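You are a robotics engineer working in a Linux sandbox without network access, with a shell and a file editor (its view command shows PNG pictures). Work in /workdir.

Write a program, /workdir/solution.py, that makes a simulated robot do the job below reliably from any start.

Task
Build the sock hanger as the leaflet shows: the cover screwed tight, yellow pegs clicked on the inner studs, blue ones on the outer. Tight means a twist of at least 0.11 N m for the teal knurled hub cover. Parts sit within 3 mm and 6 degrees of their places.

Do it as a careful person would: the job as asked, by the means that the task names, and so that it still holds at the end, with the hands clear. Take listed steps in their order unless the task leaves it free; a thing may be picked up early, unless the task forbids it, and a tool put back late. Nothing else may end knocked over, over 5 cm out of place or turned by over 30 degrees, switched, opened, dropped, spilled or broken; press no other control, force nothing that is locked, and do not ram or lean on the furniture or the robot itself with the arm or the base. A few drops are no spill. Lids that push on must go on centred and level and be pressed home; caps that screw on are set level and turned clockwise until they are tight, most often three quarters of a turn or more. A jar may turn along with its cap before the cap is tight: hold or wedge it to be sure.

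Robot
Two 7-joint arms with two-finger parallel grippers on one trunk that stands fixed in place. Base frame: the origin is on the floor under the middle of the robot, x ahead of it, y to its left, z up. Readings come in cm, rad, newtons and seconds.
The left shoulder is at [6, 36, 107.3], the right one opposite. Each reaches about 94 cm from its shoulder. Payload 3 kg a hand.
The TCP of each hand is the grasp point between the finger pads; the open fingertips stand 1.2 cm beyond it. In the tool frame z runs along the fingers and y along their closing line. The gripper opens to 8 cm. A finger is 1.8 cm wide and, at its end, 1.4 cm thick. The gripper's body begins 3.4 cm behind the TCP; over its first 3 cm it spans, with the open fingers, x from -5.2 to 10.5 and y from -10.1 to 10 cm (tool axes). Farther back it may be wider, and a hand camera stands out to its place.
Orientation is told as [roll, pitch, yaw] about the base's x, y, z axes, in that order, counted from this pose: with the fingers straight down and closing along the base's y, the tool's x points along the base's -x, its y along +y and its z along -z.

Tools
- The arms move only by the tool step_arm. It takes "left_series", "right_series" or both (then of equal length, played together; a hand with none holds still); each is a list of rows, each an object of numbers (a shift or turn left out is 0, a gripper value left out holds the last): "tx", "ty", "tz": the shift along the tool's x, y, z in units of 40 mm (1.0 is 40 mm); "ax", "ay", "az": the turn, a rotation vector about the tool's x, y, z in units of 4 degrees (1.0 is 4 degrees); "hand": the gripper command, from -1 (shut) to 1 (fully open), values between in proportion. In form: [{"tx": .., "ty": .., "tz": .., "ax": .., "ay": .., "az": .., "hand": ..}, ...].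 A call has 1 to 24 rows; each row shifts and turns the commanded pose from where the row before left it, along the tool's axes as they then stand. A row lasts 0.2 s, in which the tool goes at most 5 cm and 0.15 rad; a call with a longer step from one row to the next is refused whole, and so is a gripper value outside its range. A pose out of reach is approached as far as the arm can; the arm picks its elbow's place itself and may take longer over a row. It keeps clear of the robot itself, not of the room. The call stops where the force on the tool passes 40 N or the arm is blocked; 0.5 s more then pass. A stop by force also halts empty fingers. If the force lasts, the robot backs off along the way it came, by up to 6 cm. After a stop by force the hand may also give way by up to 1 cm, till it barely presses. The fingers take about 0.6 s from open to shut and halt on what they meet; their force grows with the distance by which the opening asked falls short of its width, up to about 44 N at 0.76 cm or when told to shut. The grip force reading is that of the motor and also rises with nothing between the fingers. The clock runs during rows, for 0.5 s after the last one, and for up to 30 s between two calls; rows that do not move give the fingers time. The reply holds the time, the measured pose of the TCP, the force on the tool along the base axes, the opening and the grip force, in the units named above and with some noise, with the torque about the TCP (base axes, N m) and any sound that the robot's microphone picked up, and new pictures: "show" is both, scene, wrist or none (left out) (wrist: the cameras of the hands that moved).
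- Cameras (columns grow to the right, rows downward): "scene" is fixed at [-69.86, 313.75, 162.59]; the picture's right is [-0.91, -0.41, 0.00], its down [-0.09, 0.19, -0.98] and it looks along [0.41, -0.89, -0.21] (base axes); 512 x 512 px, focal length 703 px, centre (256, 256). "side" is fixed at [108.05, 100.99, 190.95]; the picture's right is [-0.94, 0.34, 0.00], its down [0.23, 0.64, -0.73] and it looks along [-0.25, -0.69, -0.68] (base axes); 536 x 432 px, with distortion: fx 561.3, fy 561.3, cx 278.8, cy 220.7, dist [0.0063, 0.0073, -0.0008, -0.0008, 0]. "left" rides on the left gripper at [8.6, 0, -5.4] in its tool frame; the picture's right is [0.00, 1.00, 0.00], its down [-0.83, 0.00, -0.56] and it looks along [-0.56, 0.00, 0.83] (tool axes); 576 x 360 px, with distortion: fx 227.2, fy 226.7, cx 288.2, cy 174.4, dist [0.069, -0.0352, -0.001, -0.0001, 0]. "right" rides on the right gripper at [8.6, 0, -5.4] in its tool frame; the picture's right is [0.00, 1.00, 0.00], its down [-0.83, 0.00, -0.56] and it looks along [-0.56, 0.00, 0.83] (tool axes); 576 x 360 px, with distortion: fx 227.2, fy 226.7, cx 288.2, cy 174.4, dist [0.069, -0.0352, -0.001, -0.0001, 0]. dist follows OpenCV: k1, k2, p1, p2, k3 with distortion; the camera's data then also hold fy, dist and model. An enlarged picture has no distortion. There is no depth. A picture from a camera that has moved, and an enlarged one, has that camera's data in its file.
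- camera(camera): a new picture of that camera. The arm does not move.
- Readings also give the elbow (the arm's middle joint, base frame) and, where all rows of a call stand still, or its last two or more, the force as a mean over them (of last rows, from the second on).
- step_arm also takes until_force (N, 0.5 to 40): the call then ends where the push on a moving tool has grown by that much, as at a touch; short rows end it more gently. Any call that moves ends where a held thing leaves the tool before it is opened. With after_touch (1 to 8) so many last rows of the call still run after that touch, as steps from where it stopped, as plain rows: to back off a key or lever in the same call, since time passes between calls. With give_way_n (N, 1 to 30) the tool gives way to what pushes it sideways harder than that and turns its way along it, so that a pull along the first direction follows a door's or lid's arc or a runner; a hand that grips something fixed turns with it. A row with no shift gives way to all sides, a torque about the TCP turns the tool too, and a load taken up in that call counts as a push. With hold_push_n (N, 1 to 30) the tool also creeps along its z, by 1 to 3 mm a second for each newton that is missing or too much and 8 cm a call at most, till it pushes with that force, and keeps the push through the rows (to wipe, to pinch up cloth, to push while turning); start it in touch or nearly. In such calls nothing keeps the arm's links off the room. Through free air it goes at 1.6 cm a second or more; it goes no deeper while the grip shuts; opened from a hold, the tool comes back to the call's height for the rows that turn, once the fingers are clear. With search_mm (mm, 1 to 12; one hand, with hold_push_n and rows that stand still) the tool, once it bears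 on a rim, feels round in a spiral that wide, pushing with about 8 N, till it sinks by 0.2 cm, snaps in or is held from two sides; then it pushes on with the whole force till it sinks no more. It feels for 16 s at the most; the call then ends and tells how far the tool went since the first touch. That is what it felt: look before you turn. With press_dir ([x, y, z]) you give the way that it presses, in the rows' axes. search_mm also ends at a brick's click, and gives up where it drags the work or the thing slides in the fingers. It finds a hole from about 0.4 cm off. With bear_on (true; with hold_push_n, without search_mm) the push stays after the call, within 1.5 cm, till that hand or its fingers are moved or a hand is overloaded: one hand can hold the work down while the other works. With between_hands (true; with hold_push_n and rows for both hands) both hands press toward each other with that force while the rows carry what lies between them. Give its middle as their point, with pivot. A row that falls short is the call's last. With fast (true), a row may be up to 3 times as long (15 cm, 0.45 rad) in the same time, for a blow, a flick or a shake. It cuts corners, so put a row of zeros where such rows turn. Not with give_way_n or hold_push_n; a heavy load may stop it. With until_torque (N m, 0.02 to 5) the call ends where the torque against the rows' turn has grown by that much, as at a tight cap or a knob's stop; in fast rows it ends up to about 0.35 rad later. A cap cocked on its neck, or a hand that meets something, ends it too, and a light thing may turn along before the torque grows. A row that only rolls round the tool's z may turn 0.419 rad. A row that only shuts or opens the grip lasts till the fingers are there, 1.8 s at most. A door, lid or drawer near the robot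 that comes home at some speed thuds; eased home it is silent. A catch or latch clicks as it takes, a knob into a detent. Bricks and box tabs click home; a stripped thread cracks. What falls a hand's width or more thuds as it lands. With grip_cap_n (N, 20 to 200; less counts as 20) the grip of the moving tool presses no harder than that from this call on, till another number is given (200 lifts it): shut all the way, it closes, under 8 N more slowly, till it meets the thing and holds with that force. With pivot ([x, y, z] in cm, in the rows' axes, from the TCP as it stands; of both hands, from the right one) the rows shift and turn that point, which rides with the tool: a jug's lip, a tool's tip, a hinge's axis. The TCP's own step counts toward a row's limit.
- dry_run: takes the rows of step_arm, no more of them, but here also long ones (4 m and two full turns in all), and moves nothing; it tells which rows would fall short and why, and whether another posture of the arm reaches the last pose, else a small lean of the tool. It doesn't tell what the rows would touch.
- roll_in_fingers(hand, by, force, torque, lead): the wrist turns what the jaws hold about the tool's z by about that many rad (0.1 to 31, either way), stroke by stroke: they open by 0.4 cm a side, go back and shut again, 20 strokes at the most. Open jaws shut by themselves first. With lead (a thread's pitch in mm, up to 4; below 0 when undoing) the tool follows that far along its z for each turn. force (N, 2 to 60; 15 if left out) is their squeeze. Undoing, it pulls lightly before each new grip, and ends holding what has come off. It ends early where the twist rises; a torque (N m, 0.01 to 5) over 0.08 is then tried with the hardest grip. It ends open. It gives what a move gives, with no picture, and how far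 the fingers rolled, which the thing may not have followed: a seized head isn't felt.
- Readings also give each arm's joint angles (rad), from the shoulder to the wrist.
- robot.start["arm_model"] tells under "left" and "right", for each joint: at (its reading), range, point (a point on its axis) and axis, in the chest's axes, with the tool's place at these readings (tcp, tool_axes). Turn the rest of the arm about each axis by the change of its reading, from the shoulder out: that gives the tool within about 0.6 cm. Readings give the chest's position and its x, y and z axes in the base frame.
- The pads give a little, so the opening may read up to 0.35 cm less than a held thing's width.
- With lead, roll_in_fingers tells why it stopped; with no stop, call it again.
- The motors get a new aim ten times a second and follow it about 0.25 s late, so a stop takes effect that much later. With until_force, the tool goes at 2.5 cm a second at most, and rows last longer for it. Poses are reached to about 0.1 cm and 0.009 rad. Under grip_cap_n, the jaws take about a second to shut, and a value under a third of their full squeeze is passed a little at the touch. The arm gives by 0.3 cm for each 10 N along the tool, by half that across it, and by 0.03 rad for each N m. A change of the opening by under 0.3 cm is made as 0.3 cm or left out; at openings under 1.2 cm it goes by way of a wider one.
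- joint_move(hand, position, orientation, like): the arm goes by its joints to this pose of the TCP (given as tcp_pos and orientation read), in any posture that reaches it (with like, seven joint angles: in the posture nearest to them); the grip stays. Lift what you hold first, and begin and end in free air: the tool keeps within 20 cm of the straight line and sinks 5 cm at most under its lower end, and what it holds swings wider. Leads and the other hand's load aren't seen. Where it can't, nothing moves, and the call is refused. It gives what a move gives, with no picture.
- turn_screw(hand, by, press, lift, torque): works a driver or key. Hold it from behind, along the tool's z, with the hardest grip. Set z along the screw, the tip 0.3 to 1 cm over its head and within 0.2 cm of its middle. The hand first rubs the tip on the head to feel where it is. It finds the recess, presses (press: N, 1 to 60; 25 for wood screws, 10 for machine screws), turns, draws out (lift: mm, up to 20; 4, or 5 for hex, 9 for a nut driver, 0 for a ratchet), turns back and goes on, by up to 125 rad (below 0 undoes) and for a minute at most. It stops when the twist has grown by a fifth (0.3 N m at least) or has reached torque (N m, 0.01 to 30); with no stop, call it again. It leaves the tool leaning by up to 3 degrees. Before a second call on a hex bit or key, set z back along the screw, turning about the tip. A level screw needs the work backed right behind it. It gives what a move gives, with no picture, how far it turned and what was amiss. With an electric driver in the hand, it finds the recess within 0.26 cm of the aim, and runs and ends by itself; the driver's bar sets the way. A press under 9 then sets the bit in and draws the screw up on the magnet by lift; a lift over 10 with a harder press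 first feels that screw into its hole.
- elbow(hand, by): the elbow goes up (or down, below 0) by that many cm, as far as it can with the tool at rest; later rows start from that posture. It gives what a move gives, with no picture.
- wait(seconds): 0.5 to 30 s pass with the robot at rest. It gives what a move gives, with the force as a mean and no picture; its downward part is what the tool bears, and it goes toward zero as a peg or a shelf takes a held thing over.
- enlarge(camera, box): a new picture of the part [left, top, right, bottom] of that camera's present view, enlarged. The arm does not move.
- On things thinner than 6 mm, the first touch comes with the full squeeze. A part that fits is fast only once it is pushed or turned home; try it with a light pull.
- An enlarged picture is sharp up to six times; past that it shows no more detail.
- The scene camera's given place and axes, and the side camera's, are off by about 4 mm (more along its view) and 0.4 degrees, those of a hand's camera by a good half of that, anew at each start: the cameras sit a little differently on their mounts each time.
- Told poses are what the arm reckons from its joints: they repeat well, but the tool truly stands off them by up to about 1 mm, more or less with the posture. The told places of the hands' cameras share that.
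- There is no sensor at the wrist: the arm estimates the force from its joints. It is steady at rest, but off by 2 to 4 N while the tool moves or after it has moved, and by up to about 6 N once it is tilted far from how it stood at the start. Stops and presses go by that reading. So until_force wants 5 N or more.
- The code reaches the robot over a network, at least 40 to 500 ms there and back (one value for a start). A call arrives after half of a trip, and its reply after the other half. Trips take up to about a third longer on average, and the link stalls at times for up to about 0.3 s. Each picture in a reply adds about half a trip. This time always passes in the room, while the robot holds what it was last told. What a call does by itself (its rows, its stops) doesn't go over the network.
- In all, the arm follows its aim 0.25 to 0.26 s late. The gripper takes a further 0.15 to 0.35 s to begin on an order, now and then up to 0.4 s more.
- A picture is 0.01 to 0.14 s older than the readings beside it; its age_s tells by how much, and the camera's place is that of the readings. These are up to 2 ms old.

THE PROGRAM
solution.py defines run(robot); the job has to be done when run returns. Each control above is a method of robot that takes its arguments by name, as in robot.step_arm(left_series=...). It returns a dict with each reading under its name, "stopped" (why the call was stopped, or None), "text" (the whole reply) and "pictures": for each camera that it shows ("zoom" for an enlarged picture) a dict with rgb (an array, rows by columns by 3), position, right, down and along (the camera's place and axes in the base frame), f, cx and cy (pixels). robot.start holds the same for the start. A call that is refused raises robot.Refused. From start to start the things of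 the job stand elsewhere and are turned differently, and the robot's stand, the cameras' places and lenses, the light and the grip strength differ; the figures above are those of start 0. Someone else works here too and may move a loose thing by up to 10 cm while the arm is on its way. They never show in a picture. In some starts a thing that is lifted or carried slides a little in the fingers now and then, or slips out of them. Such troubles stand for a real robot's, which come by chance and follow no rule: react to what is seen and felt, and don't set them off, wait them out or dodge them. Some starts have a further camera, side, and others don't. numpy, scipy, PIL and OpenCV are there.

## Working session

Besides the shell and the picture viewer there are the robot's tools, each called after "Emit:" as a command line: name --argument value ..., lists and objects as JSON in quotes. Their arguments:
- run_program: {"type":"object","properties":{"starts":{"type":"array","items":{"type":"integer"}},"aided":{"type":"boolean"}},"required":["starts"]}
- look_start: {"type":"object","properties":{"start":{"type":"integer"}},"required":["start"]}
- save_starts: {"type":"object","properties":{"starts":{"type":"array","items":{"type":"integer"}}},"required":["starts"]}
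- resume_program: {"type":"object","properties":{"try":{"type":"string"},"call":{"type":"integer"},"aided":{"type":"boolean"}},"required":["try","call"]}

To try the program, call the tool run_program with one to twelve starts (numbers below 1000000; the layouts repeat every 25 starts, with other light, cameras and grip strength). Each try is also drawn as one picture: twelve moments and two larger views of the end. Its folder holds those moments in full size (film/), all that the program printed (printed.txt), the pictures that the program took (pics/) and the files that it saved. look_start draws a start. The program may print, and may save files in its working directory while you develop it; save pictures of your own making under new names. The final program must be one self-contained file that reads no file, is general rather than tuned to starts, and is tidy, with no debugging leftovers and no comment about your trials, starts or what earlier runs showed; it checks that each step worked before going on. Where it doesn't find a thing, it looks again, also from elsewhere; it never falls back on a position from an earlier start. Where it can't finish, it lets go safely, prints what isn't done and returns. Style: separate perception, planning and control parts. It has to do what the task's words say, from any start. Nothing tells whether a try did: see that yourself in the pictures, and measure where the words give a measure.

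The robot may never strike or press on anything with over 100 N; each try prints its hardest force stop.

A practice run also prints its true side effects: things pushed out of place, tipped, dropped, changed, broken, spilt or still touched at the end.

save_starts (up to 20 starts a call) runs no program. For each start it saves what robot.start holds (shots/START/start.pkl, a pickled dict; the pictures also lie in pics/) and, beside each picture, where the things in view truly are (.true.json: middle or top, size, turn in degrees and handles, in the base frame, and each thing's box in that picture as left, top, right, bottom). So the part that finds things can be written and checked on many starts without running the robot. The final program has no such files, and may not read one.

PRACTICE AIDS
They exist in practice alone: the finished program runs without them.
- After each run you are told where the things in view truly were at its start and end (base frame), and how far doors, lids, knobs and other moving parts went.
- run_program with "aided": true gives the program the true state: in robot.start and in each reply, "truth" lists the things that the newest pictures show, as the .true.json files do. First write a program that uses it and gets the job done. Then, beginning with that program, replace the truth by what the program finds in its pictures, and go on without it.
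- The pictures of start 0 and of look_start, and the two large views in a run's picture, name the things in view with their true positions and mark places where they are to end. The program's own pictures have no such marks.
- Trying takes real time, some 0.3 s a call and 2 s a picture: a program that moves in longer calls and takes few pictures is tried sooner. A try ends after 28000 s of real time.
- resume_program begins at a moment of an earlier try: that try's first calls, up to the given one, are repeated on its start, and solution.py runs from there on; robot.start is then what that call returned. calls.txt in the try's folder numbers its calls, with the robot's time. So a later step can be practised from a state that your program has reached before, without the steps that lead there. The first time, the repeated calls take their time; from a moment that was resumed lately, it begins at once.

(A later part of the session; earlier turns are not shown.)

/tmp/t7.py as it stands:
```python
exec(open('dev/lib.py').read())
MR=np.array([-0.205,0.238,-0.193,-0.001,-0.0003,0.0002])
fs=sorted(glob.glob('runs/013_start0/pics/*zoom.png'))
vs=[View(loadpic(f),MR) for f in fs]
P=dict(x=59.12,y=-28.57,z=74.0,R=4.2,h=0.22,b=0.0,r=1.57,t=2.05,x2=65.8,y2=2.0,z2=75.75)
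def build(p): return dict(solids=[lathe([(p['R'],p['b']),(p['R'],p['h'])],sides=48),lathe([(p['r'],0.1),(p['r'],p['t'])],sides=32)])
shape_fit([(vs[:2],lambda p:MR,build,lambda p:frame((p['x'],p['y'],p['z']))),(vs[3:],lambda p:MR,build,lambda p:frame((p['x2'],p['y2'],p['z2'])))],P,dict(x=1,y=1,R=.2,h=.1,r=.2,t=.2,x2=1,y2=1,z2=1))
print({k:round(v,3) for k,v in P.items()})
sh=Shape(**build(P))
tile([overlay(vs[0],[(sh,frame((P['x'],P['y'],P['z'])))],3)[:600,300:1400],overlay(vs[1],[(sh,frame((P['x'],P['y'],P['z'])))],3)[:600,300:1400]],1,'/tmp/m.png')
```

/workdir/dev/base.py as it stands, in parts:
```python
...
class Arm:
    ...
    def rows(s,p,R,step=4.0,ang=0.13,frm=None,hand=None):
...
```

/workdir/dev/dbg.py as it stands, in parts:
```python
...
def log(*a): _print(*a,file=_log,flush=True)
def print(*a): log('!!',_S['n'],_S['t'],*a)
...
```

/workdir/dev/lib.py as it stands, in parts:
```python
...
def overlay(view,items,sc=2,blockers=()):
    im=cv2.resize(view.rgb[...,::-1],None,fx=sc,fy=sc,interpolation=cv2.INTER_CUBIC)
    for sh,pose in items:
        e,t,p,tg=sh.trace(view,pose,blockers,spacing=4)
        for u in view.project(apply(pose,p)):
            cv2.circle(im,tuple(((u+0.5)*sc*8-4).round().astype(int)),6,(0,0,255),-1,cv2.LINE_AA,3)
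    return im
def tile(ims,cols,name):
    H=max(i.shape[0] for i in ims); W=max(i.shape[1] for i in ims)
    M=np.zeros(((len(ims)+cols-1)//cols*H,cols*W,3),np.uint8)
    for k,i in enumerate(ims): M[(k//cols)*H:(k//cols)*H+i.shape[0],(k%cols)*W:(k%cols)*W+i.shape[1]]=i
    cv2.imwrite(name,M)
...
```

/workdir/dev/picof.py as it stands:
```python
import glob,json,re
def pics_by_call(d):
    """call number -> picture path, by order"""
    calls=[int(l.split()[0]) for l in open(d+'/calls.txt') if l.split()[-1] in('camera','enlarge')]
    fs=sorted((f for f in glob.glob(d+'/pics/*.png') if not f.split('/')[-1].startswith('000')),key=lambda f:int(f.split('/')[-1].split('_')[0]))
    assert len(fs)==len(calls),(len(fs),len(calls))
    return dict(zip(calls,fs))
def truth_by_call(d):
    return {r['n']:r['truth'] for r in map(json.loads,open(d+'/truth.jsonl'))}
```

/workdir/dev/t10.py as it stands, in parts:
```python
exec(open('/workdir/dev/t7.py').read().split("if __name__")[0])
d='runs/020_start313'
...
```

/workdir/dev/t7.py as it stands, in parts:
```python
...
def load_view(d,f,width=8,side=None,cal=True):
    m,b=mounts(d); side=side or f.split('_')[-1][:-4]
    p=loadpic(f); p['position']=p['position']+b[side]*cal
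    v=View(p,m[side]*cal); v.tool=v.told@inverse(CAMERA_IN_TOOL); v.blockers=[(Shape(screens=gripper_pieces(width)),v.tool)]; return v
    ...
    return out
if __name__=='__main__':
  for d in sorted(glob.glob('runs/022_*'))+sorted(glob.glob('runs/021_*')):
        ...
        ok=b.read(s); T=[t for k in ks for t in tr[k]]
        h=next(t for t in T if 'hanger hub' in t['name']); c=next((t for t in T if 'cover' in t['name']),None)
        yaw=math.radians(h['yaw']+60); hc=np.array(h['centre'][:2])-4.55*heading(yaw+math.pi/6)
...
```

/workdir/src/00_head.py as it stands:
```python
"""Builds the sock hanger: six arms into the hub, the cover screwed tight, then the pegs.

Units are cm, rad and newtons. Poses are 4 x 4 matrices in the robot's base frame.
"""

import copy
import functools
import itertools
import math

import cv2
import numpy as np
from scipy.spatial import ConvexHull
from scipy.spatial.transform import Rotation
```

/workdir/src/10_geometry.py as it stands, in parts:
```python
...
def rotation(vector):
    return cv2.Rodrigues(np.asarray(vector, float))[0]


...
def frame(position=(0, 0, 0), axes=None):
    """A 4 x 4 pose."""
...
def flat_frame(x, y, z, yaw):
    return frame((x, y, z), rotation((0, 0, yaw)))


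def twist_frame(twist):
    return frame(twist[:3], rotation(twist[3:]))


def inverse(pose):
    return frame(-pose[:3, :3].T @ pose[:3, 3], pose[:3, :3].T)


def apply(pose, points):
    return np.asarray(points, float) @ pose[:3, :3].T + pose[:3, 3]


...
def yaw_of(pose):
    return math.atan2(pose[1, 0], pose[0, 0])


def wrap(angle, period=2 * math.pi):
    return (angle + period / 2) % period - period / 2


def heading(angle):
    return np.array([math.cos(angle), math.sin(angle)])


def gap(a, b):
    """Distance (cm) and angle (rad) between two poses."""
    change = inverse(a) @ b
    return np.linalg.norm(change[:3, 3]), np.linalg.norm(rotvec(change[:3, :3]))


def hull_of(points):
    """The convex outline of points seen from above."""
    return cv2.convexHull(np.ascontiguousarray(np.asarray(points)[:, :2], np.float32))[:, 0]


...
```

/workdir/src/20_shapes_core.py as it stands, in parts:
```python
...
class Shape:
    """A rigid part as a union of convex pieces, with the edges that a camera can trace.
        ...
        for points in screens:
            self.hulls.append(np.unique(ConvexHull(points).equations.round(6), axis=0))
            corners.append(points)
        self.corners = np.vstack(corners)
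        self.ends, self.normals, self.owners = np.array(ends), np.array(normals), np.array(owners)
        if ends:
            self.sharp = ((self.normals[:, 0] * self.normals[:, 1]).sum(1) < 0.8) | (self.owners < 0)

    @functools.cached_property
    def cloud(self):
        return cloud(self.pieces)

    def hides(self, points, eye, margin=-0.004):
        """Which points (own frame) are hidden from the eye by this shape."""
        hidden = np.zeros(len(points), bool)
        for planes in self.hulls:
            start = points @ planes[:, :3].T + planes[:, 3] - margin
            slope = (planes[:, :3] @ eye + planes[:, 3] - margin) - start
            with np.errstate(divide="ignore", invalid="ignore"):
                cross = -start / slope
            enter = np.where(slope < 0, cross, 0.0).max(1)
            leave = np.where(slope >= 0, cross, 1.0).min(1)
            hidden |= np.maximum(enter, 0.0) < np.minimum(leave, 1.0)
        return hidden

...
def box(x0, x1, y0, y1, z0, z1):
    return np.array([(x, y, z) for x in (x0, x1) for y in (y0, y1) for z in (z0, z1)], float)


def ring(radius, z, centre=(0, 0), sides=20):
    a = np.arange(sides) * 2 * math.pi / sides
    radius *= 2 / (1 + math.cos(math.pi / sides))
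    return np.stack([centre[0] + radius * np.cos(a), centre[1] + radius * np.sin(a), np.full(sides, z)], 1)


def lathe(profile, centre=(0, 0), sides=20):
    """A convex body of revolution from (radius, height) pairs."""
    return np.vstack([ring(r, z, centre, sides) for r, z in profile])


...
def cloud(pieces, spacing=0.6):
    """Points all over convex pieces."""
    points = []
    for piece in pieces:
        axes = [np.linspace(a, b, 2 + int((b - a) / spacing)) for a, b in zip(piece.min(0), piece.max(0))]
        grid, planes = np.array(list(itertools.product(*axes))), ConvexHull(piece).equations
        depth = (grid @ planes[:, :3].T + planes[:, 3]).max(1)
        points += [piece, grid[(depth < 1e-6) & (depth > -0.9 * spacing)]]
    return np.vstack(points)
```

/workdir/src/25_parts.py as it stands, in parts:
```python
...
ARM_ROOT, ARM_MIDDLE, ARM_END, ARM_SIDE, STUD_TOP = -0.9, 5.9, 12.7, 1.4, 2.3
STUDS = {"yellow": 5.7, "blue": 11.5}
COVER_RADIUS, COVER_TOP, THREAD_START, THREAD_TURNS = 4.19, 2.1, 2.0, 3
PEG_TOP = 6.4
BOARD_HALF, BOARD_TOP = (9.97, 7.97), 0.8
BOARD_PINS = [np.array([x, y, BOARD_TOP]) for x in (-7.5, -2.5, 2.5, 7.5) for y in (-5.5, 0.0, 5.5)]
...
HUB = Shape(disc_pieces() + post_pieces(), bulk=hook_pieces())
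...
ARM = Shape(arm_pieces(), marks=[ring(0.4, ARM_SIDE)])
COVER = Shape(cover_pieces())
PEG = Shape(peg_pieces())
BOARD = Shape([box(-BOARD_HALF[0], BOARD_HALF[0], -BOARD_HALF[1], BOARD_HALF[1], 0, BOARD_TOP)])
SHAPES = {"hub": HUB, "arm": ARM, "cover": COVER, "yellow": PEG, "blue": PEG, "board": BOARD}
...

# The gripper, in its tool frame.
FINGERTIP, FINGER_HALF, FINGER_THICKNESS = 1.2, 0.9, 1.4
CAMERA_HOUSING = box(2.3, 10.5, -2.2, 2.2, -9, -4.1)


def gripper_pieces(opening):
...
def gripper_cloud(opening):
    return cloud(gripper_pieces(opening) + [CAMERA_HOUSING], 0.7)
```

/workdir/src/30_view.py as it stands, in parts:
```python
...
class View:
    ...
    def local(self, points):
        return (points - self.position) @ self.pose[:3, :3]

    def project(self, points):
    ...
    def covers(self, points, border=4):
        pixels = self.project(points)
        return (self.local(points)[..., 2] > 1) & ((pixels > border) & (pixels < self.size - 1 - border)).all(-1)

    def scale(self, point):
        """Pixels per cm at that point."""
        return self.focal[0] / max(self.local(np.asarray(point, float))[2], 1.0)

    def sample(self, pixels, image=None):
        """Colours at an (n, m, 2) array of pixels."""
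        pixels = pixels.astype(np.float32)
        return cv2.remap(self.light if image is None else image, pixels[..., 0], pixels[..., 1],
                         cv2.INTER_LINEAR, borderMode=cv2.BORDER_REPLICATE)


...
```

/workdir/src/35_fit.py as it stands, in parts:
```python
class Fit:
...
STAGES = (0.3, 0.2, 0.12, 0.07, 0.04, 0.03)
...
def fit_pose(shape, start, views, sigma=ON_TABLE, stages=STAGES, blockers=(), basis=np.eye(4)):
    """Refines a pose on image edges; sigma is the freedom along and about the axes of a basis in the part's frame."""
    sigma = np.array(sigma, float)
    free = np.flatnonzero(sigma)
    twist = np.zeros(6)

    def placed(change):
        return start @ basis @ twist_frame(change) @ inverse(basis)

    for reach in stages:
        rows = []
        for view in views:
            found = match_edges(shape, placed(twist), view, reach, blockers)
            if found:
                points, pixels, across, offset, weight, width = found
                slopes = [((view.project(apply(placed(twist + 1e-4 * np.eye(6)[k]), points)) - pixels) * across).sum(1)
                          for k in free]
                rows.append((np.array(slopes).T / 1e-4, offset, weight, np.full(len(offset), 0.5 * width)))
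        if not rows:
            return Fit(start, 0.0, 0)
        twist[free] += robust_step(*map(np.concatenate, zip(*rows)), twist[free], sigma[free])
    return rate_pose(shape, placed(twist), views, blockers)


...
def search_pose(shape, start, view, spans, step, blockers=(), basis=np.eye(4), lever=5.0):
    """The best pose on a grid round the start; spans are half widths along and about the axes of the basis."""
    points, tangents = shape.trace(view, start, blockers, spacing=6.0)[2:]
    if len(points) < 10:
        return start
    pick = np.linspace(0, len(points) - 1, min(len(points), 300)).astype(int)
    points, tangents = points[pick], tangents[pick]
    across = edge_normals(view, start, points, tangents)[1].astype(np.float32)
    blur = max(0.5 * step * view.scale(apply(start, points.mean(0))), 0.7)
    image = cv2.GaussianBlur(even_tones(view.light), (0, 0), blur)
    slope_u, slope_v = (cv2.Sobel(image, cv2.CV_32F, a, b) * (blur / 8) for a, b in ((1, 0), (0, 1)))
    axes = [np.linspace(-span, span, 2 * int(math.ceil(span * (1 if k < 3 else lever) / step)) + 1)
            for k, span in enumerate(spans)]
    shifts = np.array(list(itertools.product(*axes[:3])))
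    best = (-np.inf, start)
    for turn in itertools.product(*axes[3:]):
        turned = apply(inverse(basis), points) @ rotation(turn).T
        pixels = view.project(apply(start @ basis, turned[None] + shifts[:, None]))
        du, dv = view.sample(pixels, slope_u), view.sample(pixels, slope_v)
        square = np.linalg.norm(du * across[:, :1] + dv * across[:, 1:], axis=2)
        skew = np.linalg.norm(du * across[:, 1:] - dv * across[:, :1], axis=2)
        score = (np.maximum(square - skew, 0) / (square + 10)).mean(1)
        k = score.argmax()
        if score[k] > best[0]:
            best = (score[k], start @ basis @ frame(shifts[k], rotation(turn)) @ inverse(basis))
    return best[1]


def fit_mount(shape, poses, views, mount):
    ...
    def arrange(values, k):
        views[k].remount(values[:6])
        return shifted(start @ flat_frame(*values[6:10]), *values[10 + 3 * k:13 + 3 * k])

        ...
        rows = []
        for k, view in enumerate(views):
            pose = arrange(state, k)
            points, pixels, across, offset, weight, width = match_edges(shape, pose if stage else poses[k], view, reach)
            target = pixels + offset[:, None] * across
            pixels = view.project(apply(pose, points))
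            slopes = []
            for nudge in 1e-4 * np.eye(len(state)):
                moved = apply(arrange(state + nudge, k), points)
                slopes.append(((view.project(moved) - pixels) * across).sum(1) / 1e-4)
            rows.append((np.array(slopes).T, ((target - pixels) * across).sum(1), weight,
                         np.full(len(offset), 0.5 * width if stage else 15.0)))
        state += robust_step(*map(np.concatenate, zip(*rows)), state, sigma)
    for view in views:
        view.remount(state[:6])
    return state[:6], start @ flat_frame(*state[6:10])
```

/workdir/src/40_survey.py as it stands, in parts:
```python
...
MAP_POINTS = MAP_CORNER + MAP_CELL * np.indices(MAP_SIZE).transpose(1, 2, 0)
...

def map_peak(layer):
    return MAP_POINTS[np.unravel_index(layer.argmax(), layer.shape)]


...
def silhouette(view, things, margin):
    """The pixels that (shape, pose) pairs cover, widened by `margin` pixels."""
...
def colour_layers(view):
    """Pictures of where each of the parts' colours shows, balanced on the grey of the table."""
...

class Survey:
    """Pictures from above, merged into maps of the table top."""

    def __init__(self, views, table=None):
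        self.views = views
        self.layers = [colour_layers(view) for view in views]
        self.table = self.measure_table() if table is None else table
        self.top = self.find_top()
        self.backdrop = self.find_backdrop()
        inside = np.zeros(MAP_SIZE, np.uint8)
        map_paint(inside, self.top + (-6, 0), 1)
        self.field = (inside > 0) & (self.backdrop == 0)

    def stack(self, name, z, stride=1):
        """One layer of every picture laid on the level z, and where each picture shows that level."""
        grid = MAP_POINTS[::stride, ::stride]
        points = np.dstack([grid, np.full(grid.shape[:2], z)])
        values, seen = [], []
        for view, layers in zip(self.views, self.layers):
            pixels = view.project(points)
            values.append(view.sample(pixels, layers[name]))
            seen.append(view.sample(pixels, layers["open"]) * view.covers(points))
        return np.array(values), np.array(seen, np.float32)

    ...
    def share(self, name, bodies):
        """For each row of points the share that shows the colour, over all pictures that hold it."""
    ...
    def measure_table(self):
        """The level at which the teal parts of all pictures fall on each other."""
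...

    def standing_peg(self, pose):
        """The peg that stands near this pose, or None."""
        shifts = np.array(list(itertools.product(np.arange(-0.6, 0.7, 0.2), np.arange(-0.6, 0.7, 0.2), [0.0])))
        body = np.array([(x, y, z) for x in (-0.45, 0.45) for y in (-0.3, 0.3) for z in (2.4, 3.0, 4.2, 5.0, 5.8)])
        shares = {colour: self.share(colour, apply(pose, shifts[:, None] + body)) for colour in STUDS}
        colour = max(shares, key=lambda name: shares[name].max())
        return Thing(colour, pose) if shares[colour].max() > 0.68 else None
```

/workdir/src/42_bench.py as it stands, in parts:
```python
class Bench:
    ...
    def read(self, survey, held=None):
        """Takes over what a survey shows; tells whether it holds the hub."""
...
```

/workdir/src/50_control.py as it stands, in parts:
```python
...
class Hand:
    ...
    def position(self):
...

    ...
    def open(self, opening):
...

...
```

View /workdir/m0.png

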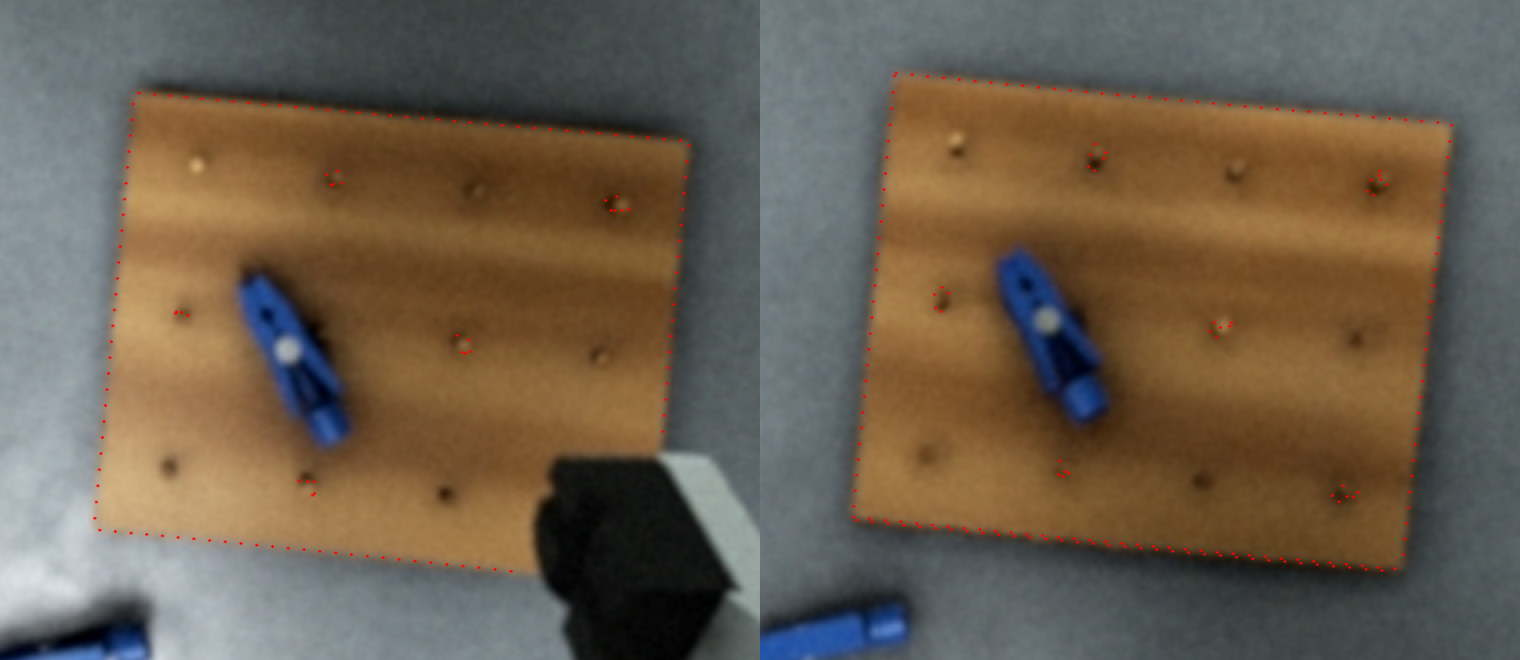

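```bash
cd /workdir && python3 - <<'EOF'
import re
def sub(path,a,b):
    s=open(path).read(); assert s.count(a)==1,(path,a,s.count(a)); open(path,'w').write(s.replace(a,b))
sub('src/00_head.py','import copy\n','import collections\nimport copy\n')
sub('src/10_geometry.py','''def twist_frame(twist):''','''def roll_frame(angle):
    return frame(axes=rotation((angle, 0, 0)))


def twist_frame(twist):''')
sub('src/10_geometry.py','''def gap(a, b):''','''def grid(*axes):
    """All combinations of the values, as rows."""
    return np.array(list(itertools.product(*axes)), float)


def gap(a, b):''')
sub('src/20_shapes_core.py','''        grid, planes = np.array(list(itertools.product(*axes))), ConvexHull(piece).equations
        depth = (grid @ planes[:, :3].T + planes[:, 3]).max(1)
        points += [piece, grid[(depth < 1e-6) & (depth > -0.9 * spacing)]]''','''        nodes, planes = grid(*axes), ConvexHull(piece).equations
        depth = (nodes @ planes[:, :3].T + planes[:, 3]).max(1)
        points += [piece, nodes[(depth < 1e-6) & (depth > -0.9 * spacing)]]''')
sub('src/20_shapes_core.py','''    return np.array([(x, y, z) for x in (x0, x1) for y in (y0, y1) for z in (z0, z1)], float)''','''    return grid((x0, x1), (y0, y1), (z0, z1))''')
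sub('src/20_shapes_core.py','''    @functools.cached_property
    def cloud(self):
        return cloud(self.pieces)
''','''    @functools.cached_property
    def skins(self):
        """Points all over each piece."""
        return [cloud([piece]) for piece in self.pieces]

    @functools.cached_property
    def cloud(self):
        return np.vstack(self.skins)
''')
sub('src/35_fit.py','shifts = np.array(list(itertools.product(*axes[:3])))','shifts = grid(*axes[:3])')
s=open('src/25_parts.py').read()
a=s.index('BOARD = Shape('); b=s.index('# The gripper, in its tool frame.')
s=s[:a]+'''BOARD = Shape([box(-BOARD_HALF[0], BOARD_HALF[0], -BOARD_HALF[1], BOARD_HALF[1], 0, BOARD_TOP)],
              bulk=[lathe([(0.25, 0), (0.25, 0.8)], sides=8) + pin for pin in BOARD_PINS])
SHAPES = {"hub": HUB, "arm": ARM, "cover": COVER, "yellow": PEG, "blue": PEG, "board": BOARD}
COLOURS = {"hub": "teal", "arm": "pale", "cover": "teal", "yellow": "yellow", "blue": "blue", "board": "wood"}

# The spine of a long part: a frame at its middle with x along it and z up when it lies flat, and its half length.
ARM_SPINE = frame((ARM_MIDDLE, 0, 0.73))
PEG_SPINE = frame((0, 0, PEG_TOP / 2), np.array([[0, 1, 0], [0, 0, 1], [1, 0, 0]]))
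SPINES = {"arm": (ARM_SPINE, ARM_END - ARM_MIDDLE), "yellow": (PEG_SPINE, PEG_TOP / 2), "blue": (PEG_SPINE, PEG_TOP / 2)}


class Thing:
    """A part at a place."""

    def __init__(self, kind, pose):
        self.kind, self.shape, self.pose = kind, SHAPES[kind], pose

    @property
    def corners(self):
        return apply(self.pose, self.shape.corners)

    @property
    def outline(self):
        return hull_of(apply(self.pose, np.vstack(self.shape.pieces)))

    @property
    def middle(self):
        return apply(self.pose, (self.shape.corners.min(0) + self.shape.corners.max(0)) / 2)

    @property
    def upright(self):
        return self.pose[2, 2] > 0.997

    @property
    def squared(self):
        """The pose that it takes between level jaws, which roll a lying arm or peg onto its nearest face."""
        if self.upright or self.kind not in SPINES:
            return self.pose
        own = SPINES[self.kind][0]
        spine = self.pose @ own
        return spine @ roll_frame(-wrap(math.atan2(spine[2, 1], spine[2, 2]), math.pi / 2)) @ inverse(own)


def placed(things):
    return [(thing.shape, thing.pose) for thing in things]


def footprint(things):
    return np.vstack([apply(thing.pose, thing.shape.cloud) for thing in things])


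'''+s[b:]
s=s.replace('''CAMERA_HOUSING = box(2.3, 10.5, -2.2, 2.2, -9, -4.1)
''','''CAMERA_HOUSING = box(2.3, 10.5, -2.2, 2.2, -9, -4.1)
WRIST = lathe([(5.2, -22), (5.2, -10)])
''').replace('''    return cloud(gripper_pieces(opening) + [CAMERA_HOUSING], 0.7)''','''    return np.vstack([cloud(gripper_pieces(opening) + [CAMERA_HOUSING], 0.7), cloud([WRIST], 1.0)])''')
open('src/25_parts.py','w').write(s)
s=open('src/35_fit.py').read()
s=s.replace('def placed(change):','def moved(change):').replace('placed(twist','moved(twist')
s=s.replace('''                moved = apply(arrange(state + nudge, k), points)
                slopes.append(((view.project(moved) - pixels)''','''                nudged = apply(arrange(state + nudge, k), points)
                slopes.append(((view.project(nudged) - pixels)''')
open('src/35_fit.py','w').write(s)

sub('src/40_survey.py','''class Survey:
    """Pictures from above, merged into maps of the table top."""

    def __init__(self, views, table=None):
        self.views = views
        self.layers = [colour_layers(view) for view in views]
        self.table = self.measure_table() if table is None else table
''','''def pale_layer(layers, scale):
    """Where something as narrow as an arm is lighter than its surroundings; `scale` is in pixels per cm."""
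    kernel = np.ones((int(3.4 * scale) | 1,) * 2, np.uint8)
    return (cv2.morphologyEx(layers["white"], cv2.MORPH_TOPHAT, kernel) > 0.25).astype(np.float32)


class Evidence:
    """What pictures say for and against a part of one kind at any point, the known things set apart."""

    def __init__(self, views, layers, kind, known, spot):
        self.views, self.depths = views, []
        alike = [thing for thing in known if COLOURS[thing.kind] == COLOURS[kind]]
        others = [thing for thing in known if thing not in alike and thing.kind != "board"]
        for view, layer in zip(views, layers):
            shown = layer[COLOURS[kind]] > 0.5
            margin = math.ceil(0.3 * view.focal[0] / np.linalg.norm(view.position - spot))
            inside, outside = (cv2.distanceTransform(mask.astype(np.uint8), cv2.DIST_L2, 5) for mask in (shown, ~shown))
            moot = silhouette(view, placed(alike), margin) | (silhouette(view, placed(others), 1) & ~shown)
            self.depths.append((inside - outside) * (layer["open"] * ~moot))

    def at(self, points):
        """Summed over the pictures: how deep (cm) each of an (n, m) array of points lies within the part's colour."""
        total = 0.0
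        for view, depth in zip(self.views, self.depths):
            cm = view.sample(view.project(points), depth) * view.local(points)[..., 2] / view.focal[0]
            total = total + np.clip(cm, -0.5, 0.45) * view.covers(points)
        return total


class Survey:
    """Pictures from above, merged into maps of the table top."""

    def __init__(self, views, table=None):
        self.views = views
        self.layers = [colour_layers(view) for view in views]
        self.table = self.measure_table() if table is None else table
        for view, layers in zip(views, self.layers):
            layers["pale"] = pale_layer(layers, view.focal[0] / (view.position[2] - self.table))
''')
sub('src/40_survey.py','''        grid = MAP_POINTS[::stride, ::stride]
        points = np.dstack([grid, np.full(grid.shape[:2], z)])
        values, seen = [], []''','''        points = map_level(z, stride)
        values, seen = [], []''')
sub('src/40_survey.py','''def map_peak(layer):''','''def map_level(z, stride=1):
    points = MAP_POINTS[::stride, ::stride]
    return np.dstack([points, np.full(points.shape[:2], z)])


def map_peak(layer):''')
s=open('src/40_survey.py').read()
a=s.index('    def standing_peg(self, pose):')
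s=s[:a]+'''    def showing(self, thing):
        """The share of an arm, a peg or the cover that shows its colour at or close to its place."""
        if thing.kind == "arm":
            body = grid(np.arange(0.8, ARM_END, 1.0), (-0.2, 0.2), [0.9])
        elif thing.kind == "cover":
            body = ring(COVER_RADIUS - 0.5, 0.2)
        else:
            body = grid((-0.45, 0.45), (-0.3, 0.3), (2.4, 3.0, 4.2, 5.0, 5.8))
        shifts = grid(np.arange(-0.6, 0.7, 0.2), np.arange(-0.6, 0.7, 0.2), [0.0])
        return self.share(COLOURS[thing.kind], shifts[:, None] + apply(thing.pose, body)).max()

    def standing_peg(self, pose):
        """The peg that stands near this pose, or None."""
        peg = max((Thing(colour, pose) for colour in STUDS), key=self.showing)
        return peg if self.showing(peg) > 0.68 else None

    def patches(self, colour, count, known):
        """Up to `count` places on the table where a peg's colour shows that the known things do not account for."""
        evidence = Evidence(self.views, self.layers, colour, known, np.append(self.views[0].position[:2], self.table))
        score = np.max([evidence.at(map_level(self.table + z, 2)) for z in (0.7, 1.4, 2.2, 3.0, 4.4)], axis=0)
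        score = cv2.GaussianBlur(np.maximum(score, 0) * self.field[::2, ::2], (0, 0), 1.0)
        points, poses = MAP_POINTS[::2, ::2], []
        while score.max() > 0.15 and len(poses) < count:
            near = np.linalg.norm(points - points[np.unravel_index(score.argmax(), score.shape)], axis=2) < PEG_TOP - 1
            poses.append(flat_frame(*np.average(points[near], axis=0, weights=score[near]), self.table, 0))
            score[near] = 0
        return poses


class Scan:
    """Close pictures from several sides of a part that may lie anyhow."""

    def __init__(self, views, hunch, known, table):
        self.views, self.hunch, self.known, self.table = views, hunch, known, table
        self.blockers = placed(thing for thing in known if thing.kind != "board"
                               and np.linalg.norm(thing.middle - hunch.middle) < 18)

    def spine(self):
        """The line of the part's length that lies deepest within its colour in all pictures, as a frame."""
        spot = np.append(self.hunch.middle[:2], self.table)
        layers = [colour_layers(view) for view in self.views]
        for view, layer in zip(self.views, layers):
            layer["pale"] = pale_layer(layer, view.scale(spot))
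        evidence = Evidence(self.views, layers, self.hunch.kind, self.known, spot)
        line = np.linspace(-1, 1, 11)[:, None] * (SPINES[self.hunch.kind][1] - 0.5, 0, 0)
        pitches = (0, 0.1, 0.2, 0.3) if self.hunch.kind == "arm" else (0, 0.15, 0.3, 0.5, 0.8, 1.2, math.pi / 2)
        centres = spot + grid(np.arange(-3.6, 3.7, 0.3), np.arange(-3.6, 3.7, 0.3), np.arange(0.6, 5.0, 0.3))
        centres = centres[np.argsort(-evidence.at(centres[:, None] + line[3:8] * 0.2).mean(1))[:250]]
        best = (-np.inf, None)
        for yaw, pitch in itertools.product(np.radians(np.arange(0, 360, 4)), pitches):
            axes = rotation((0, 0, yaw)) @ rotation((0, pitch, 0))
            points = centres[:, None] + line @ axes.T
            score = evidence.at(points).mean(1) - np.maximum(self.table + 0.35 - points[:, -1, 2], 0)
            if score.max() > best[0]:
                best = (score.max(), frame(centres[score.argmax()], axes))
        return best[1]

    def guesses(self):
        """Poses to start from, and the frame about which they may be off."""
        if self.hunch.kind == "cover":
            level = [flat_frame(*self.hunch.pose[:2, 3], self.table + z, 0) for z in (0.0, 0.7, 1.4, 2.1)]
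            return [search_pose(COVER, pose, view, (2.4, 2.4, 0, 0, 0, 0), 0.3)
                    for pose in level for view in self.views], np.eye(4)
        own, spine = SPINES[self.hunch.kind][0], self.spine()
        rolls = np.radians(np.arange(-90, 91, 30) if self.hunch.kind == "arm" else np.arange(0, 180, 45))
        return [spine @ flat_frame(0, 0, 0, turn) @ roll_frame(roll) @ inverse(own)
                for turn in (0, math.pi) for roll in rolls], own

    def fit(self):
        """The fit that the pictures confirm best."""
        starts, basis = self.guesses()
        sigma = (1, 1, 1, 0.2, 0.2, 0) if self.hunch.kind == "cover" else (0.6, 0.4, 0.4, 0.3, 0.1, 0.1)
        fits = [fit_pose(self.hunch.shape, start, self.views, sigma, (0.45,) + STAGES, self.blockers, basis) for start in starts]
        return max(fits, key=lambda fit: fit.support)
'''
open('src/40_survey.py','w').write(s)
EOF
grep -n "ODDVIEW" runs/022_*/log.txt | head -40; cat dev/e11.py
```

```text
runs/022_start300/log.txt:203:ODDVIEW 132 left [-0.17736052021687032, 0.06312618112533605, 0.380231908350029, 0.0006101453112659805, -0.00082870929804604, -0.00037192720923460385] [0.0, 0.0, 0.11420359314999473]
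runs/022_start300/log.txt:206:ODDVIEW 134 left [-0.17736052021687032, 0.06312618112533605, 0.380231908350029, 0.0006101453112659805, -0.00082870929804604, -0.00037192720923460385] [0.0, 0.0, 0.11420359314999473]
runs/022_start300/log.txt:209:ODDVIEW 136 left [-0.17736052021687032, 0.06312618112533605, 0.380231908350029, 0.0006101453112659805, -0.00082870929804604, -0.00037192720923460385] [0.0, 0.0, 0.11420359314999473]
runs/022_start302/log.txt:83:ODDVIEW 53 left [0.053592642341446166, -4.507670679143854e-05, 0.04439373610643069, -0.001275568726822876, 0.0004424125160777747, -0.00047813226071119047] [0.0, 0.0, 0.09225232698841523]
runs/022_start302/log.txt:86:ODDVIEW 55 left [0.053592642341446166, -4.507670679143854e-05, 0.04439373610643069, -0.001275568726822876, 0.0004424125160777747, -0.00047813226071119047] [0.0, 0.0, 0.09225232698841523]
runs/022_start302/log.txt:89:ODDVIEW 57 left [0.053592642341446166, -4.507670679143854e-05, 0.04439373610643069, -0.001275568726822876, 0.0004424125160777747, -0.00047813226071119047] [0.0, 0.0, 0.09225232698841523]
runs/022_start302/log.txt:127:ODDVIEW 82 left [0.053592642341446166, -4.507670679143854e-05, 0.04439373610643069, -0.001275568726822876, 0.0004424125160777747, -0.00047813226071119047] [0.0, 0.0, 0.09225232698841523]
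runs/022_start302/log.txt:130:ODDVIEW 84 left [0.053592642341446166, -4.507670679143854e-05, 0.04439373610643069, -0.001275568726822876, 0.0004424125160777747, -0.00047813226071119047] [0.0, 0.0, 0.09225232698841523]
runs/022_start302/log.txt:133:ODDVIEW 86 left [0.053592642341446166, -4.507670679143854e-05, 0.04439373610643069, -0.001275568726822876, 0.0004424125160777747, -0.00047813226071119047] [0.0, 0.0, 0.09225232698841523]
runs/022_start302/log.txt:211:ODDVIEW 136 left [0.053592642341446166, -4.507670679143854e-05, 0.04439373610643069, -0.001275568726822876, 0.0004424125160777747, -0.00047813226071119047] [0.0, 0.0, 0.09225232698841523]
runs/022_start302/log.txt:214:ODDVIEW 138 left [0.053592642341446166, -4.507670679143854e-05, 0.04439373610643069, -0.001275568726822876, 0.0004424125160777747, -0.00047813226071119047] [0.0, 0.0, 0.09225232698841523]
runs/022_start302/log.txt:217:ODDVIEW 140 left [0.053592642341446166, -4.507670679143854e-05, 0.04439373610643069, -0.001275568726822876, 0.0004424125160777747, -0.00047813226071119047] [0.0, 0.0, 0.09225232698841523]
runs/022_start302/log.txt:280:ODDVIEW 179 left [0.053592642341446166, -4.507670679143854e-05, 0.04439373610643069, -0.001275568726822876, 0.0004424125160777747, -0.00047813226071119047] [0.0, 0.0, 0.09225232698841523]
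runs/022_start302/log.txt:283:ODDVIEW 181 left [0.053592642341446166, -4.507670679143854e-05, 0.04439373610643069, -0.001275568726822876, 0.0004424125160777747, -0.00047813226071119047] [0.0, 0.0, 0.09225232698841523]
runs/022_start302/log.txt:286:ODDVIEW 183 left [0.053592642341446166, -4.507670679143854e-05, 0.04439373610643069, -0.001275568726822876, 0.0004424125160777747, -0.00047813226071119047] [0.0, 0.0, 0.09225232698841523]
runs/022_start305/log.txt:81:ODDVIEW 51 left [0.02896127072585685, -0.07357549803533336, 0.1241742296110553, 0.0006985909840256518, -0.00026373821649129794, 0.00026452325093226435] [0.0, 0.0, 0.07609279747165942]
runs/022_start305/log.txt:84:ODDVIEW 53 left [0.02896127072585685, -0.07357549803533336, 0.1241742296110553, 0.0006985909840256518, -0.00026373821649129794, 0.00026452325093226435] [0.0, 0.0, 0.07609279747165942]
runs/022_start305/log.txt:87:ODDVIEW 55 left [0.02896127072585685, -0.07357549803533336, 0.1241742296110553, 0.0006985909840256518, -0.00026373821649129794, 0.00026452325093226435] [0.0, 0.0, 0.07609279747165942]
runs/022_start306/log.txt:139:ODDVIEW 89 left [-0.11439704475275202, -0.26284914782820223, -0.04672847122191229, -0.00239606864973005, 0.0003867411690143968, 0.00011994653964681213] [0.0, 0.0, 0.09535273590431359]
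runs/022_start306/log.txt:142:ODDVIEW 91 left [-0.11439704475275202, -0.26284914782820223, -0.04672847122191229, -0.00239606864973005, 0.0003867411690143968, 0.00011994653964681213] [0.0, 0.0, 0.09535273590431359]
runs/022_start306/log.txt:145:ODDVIEW 93 left [-0.11439704475275202, -0.26284914782820223, -0.04672847122191229, -0.00239606864973005, 0.0003867411690143968, 0.00011994653964681213] [0.0, 0.0, 0.09535273590431359]
runs/022_start306/log.txt:217:ODDVIEW 139 left [-0.11439704475275202, -0.26284914782820223, -0.04672847122191229, -0.00239606864973005, 0.0003867411690143968, 0.00011994653964681213] [0.0, 0.0, 0.09535273590431359]
runs/022_start306/log.txt:220:ODDVIEW 141 left [-0.11439704475275202, -0.26284914782820223, -0.04672847122191229, -0.00239606864973005, 0.0003867411690143968, 0.00011994653964681213] [0.0, 0.0, 0.09535273590431359]
runs/022_start306/log.txt:223:ODDVIEW 143 left [-0.11439704475275202, -0.26284914782820223, -0.04672847122191229, -0.00239606864973005, 0.0003867411690143968, 0.00011994653964681213] [0.0, 0.0, 0.09535273590431359]
runs/022_start306/log.txt:263:ODDVIEW 169 left [-0.11439704475275202, -0.26284914782820223, -0.04672847122191229, -0.00239606864973005, 0.0003867411690143968, 0.00011994653964681213] [0.0, 0.0, 0.09535273590431359]
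runs/022_start306/log.txt:266:ODDVIEW 171 left [-0.11439704475275202, -0.26284914782820223, -0.04672847122191229, -0.00239606864973005, 0.0003867411690143968, 0.00011994653964681213] [0.0, 0.0, 0.09535273590431359]
runs/022_start306/log.txt:269:ODDVIEW 173 left [-0.11439704475275202, -0.26284914782820223, -0.04672847122191229, -0.00239606864973005, 0.0003867411690143968, 0.00011994653964681213] [0.0, 0.0, 0.09535273590431359]
runs/022_start306/log.txt:605:ODDVIEW 397 right [0.1596943349435385, -0.08390125684043094, -0.17882458602132714, 0.001719473013362078, 0.00013028078223956902, -0.00011843253183490135] [0.0, 0.0, 0.0]
runs/022_start306/log.txt:608:ODDVIEW 399 right [0.1596943349435385, -0.08390125684043094, -0.17882458602132714, 0.001719473013362078, 0.00013028078223956902, -0.00011843253183490135] [0.0, 0.0, 0.0]
runs/022_start306/log.txt:611:ODDVIEW 401 right [0.1596943349435385, -0.08390125684043094, -0.17882458602132714, 0.001719473013362078, 0.00013028078223956902, -0.00011843253183490135] [0.0, 0.0, 0.0]
runs/022_start308/log.txt:222:ODDVIEW 143 left [-0.08190853543666475, 0.12688889190885058, -0.1337700193747931, 0.0005334660673344429, 0.0006547445103599637, 0.0002450689880314523] [0.0, 0.0, 0.0049306249582201644]
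runs/022_start308/log.txt:225:ODDVIEW 145 left [-0.08190853543666475, 0.12688889190885058, -0.1337700193747931, 0.0005334660673344429, 0.0006547445103599637, 0.0002450689880314523] [0.0, 0.0, 0.0049306249582201644]
runs/022_start308/log.txt:228:ODDVIEW 147 left [-0.08190853543666475, 0.12688889190885058, -0.1337700193747931, 0.0005334660673344429, 0.0006547445103599637, 0.0002450689880314523] [0.0, 0.0, 0.0049306249582201644]
runs/022_start311/log.txt:147:ODDVIEW 95 left [-0.13121813700859628, -0.009826352717189473, -0.22421630273400522, 0.0016234544205154652, -0.0011303202916360122, -0.0008731601510234588] [0.0, 0.0, -0.013273861722865377]
runs/022_start311/log.txt:150:ODDVIEW 97 left [-0.13121813700859628, -0.009826352717189473, -0.22421630273400522, 0.0016234544205154652, -0.0011303202916360122, -0.0008731601510234588] [0.0, 0.0, -0.013273861722865377]
runs/022_start311/log.txt:153:ODDVIEW 99 left [-0.13121813700859628, -0.009826352717189473, -0.22421630273400522, 0.0016234544205154652, -0.0011303202916360122, -0.0008731601510234588] [0.0, 0.0, -0.013273861722865377]
runs/022_start311/log.txt:492:ODDVIEW 318 right [-0.12253760252669968, 0.4408711239849754, 0.4081919396879511, -0.0023467193613955694, 0.0006028482208130774, 0.0009341915529387845] [0.0, 0.0, 0.0]
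runs/022_start311/log.txt:495:ODDVIEW 320 right [-0.12253760252669968, 0.4408711239849754, 0.4081919396879511, -0.0023467193613955694, 0.0006028482208130774, 0.0009341915529387845] [0.0, 0.0, 0.0]
runs/022_start311/log.txt:498:ODDVIEW 322 right [-0.12253760252669968, 0.4408711239849754, 0.4081919396879511, -0.0023467193613955694, 0.0006028482208130774, 0.0009341915529387845] [0.0, 0.0, 0.0]
def _run(robot):
    job=Assembly(robot); bench=job.bench; L,R=job.rig.hands
    DROP.update(arm=0.75,cover=1.0); seen=[]; bad=[]
    def truth():
        return job.rig.reading.get('truth') or []
    def after_drop(kind):
        h=L if kind=='arm' else R
        p=h.position.copy(); job.let_go(h); job.rise(h,92)
        h.move(h.reach.drawn_in(vantage(np.array([p[0],p[1],108.]),math.pi,0.6,0)),opening=8); h.picture()
        name='arm' if kind=='arm' else 'cover'
        c=[t for t in truth() if t['name'].endswith(name) and not any(math.dist(t['centre'][:2],o.middle[:2])<0.8 for o in bench.things() if o.kind==kind)]
        for t in c:
            log('LANDED',kind,t['centre'],t['size'],t['yaw'],t['tilt'],t['foot_top_z'],'from',p)
            if t['tilt']>2 or t['foot_top_z'][0]>74.2:
                if any(math.dist(t['centre'],b)<0.3 for b in bad): continue
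                bad.append(t['centre']); pt=np.array(t['centre'])
                for turn in (1.9,0,-1.9):
                    yaw=h.reach.middle_yaw(pt)+turn
                    job.travel(h,h.reach.drawn_in(vantage(pt,yaw,0.15,22)),8.0)
                    h.close_up(pt+box(-8,8,-8,8,-1,1),0); log('ODDVIEW',_S['n'],h.side,h.mount.tolist(),h.bias.tolist())
    for k in range(16):
        try:
            job.recover()
            bench.loose=[t for t in bench.loose if not any(math.dist(t.middle[:2],b[:2])<2.5 for b in bad)]
            while True:
                st=job.next_step()
                if st==job.fit_arm and (not bench.supply('arm') or k>10): st=job.fit_cover
                if st==job.tighten: return job.finish()
                st()
        except Mishap as e:
            print('mishap',e)
            if 'not in the jaws' in str(e): after_drop('arm' if 'arm' in str(e) else 'cover')
            if 'no cover' in str(e) or ('cover' in str(e) and any(abs(b[1])<99 for b in bad) and 'not where' in str(e)): break
    job.finish()
```

```bash
cd /workdir && cat > dev/t11.py <<'EOF'
exec(open('/workdir/dev/t7.py').read().split("if __name__")[0])
rng=np.random.default_rng(0); ims=[]
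for d in sorted(glob.glob('runs/022_*')):
    p=pics_by_call(d); tr=truth_by_call(d); L=open(d+'/log.txt').read().split('\n'); grp=[]
    for l in L:
        if l.startswith('LANDED'): last=l
        if l.startswith('ODDVIEW'):
            grp.append((int(l.split()[1]),l.split()[2]))
            if len(grp)==3:
                kind=last.split()[1]; c=np.array(eval(last[last.index('['):last.index(']')+1]))
                views=[load_view(d,p[n],side=s) for n,s in grp]
                T={ (t['name'],tuple(t['centre'])):t for n,s in grp for t in tr[n]}.values(); known=[]; me=None
                for t in T:
                    if math.dist(t['centre'],c)<0.3: me=t; continue
                    if 'hanger hub' in t['name']:
                        yaw=math.radians(t['yaw']+60); known.append(Thing('hub',flat_frame(*(np.array(t['centre'][:2])-4.55*heading(yaw+math.pi/6)),74.02,yaw)))
                    elif t['name'].endswith('arm') and t['tilt']<2:
                        known.append(Thing('arm',flat_frame(*t['centre'][:2],t['foot_top_z'][0],math.radians(t['yaw']))@frame((-5.9,0,0))))
                q=c[:2]+rng.normal(0,0.8,2)
                hunch=Thing(kind,flat_frame(*q,74.02,0)@frame((-5.9*(kind=='arm'),0,0)))
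                t0=time.time(); sc=Scan(views,hunch,known,74.02); f=sc.fit(); th=Thing(kind,f.pose)
                print(d[5:],grp[0][0],kind,'s',round(f.support,2),'err',(th.middle-c).round(2),'tilt',round(math.degrees(math.acos(f.pose[2,2]))),me and me['tilt'],'yaw',round(math.degrees(yaw_of(f.pose))),me and me['yaw'],'low',(th.corners[:,2].min()-74).round(2),round(time.time()-t0,1))
                ims.append(overlay(views[1],[(th.shape,f.pose)],sc=1,blockers=sc.blockers)); grp=[]
tile(ims,3,'m0.png')
EOF
python3 dev/t11.py
```

```text
022_start300 132 arm s 0.78 err [-0.08 -0.09  0.06] tilt 90 88 yaw -56 -55.0 low 0.12 1.9
022_start302 53 arm s 0.86 err [-0.06 -0.15  0.04] tilt 26 27 yaw -90 -90.0 low 1.01 1.6
022_start302 82 arm s 0.77 err [-0.13 -0.1  -0.01] tilt 90 90 yaw -65 -64.0 low -0.0 1.8
022_start302 136 arm s 0.76 err [-0.09 -0.11 -0.06] tilt 1 0 yaw -96 -95.0 low 0.9 1.6
022_start302 179 arm s 0.58 err [-0.56  0.16 -0.25] tilt 85 0 yaw -116 -116.0 low 1.43 1.8
022_start305 51 arm s 0.69 err [-0.02 -0.09 -0.09] tilt 24 20 yaw -91 -90.0 low 0.88 1.6
022_start306 89 arm s 0.69 err [-0.42 -0.38 -0.06] tilt 4 3 yaw -145 -145.0 low -0.05 1.7
022_start306 139 arm s 0.72 err [-0.38 -0.39 -0.12] tilt 4 3 yaw -141 -141.0 low -0.09 1.8
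022_start306 169 arm s 0.77 err [ 0.03 -0.03 -0.05] tilt 90 90 yaw -143 -143.0 low -0.06 1.7
022_start306 397 cover s 0.65 err [-0.04 -0.01  0.04] tilt 10 10 yaw 0 17.0 low 0.11 1.4
022_start308 143 arm s 0.86 err [-0.14 -0.02 -0.02] tilt 14 12 yaw -53 -53.0 low 0.61 1.7
022_start311 95 arm s 0.71 err [ 0.05  0.02 -0.04] tilt 90 90 yaw -88 -88.0 low -0.05 1.8
022_start311 318 cover s 0.69 err [-0.06 -0.09  0.01] tilt 8 8 yaw 0 113.0 low 0.0 1.1
```

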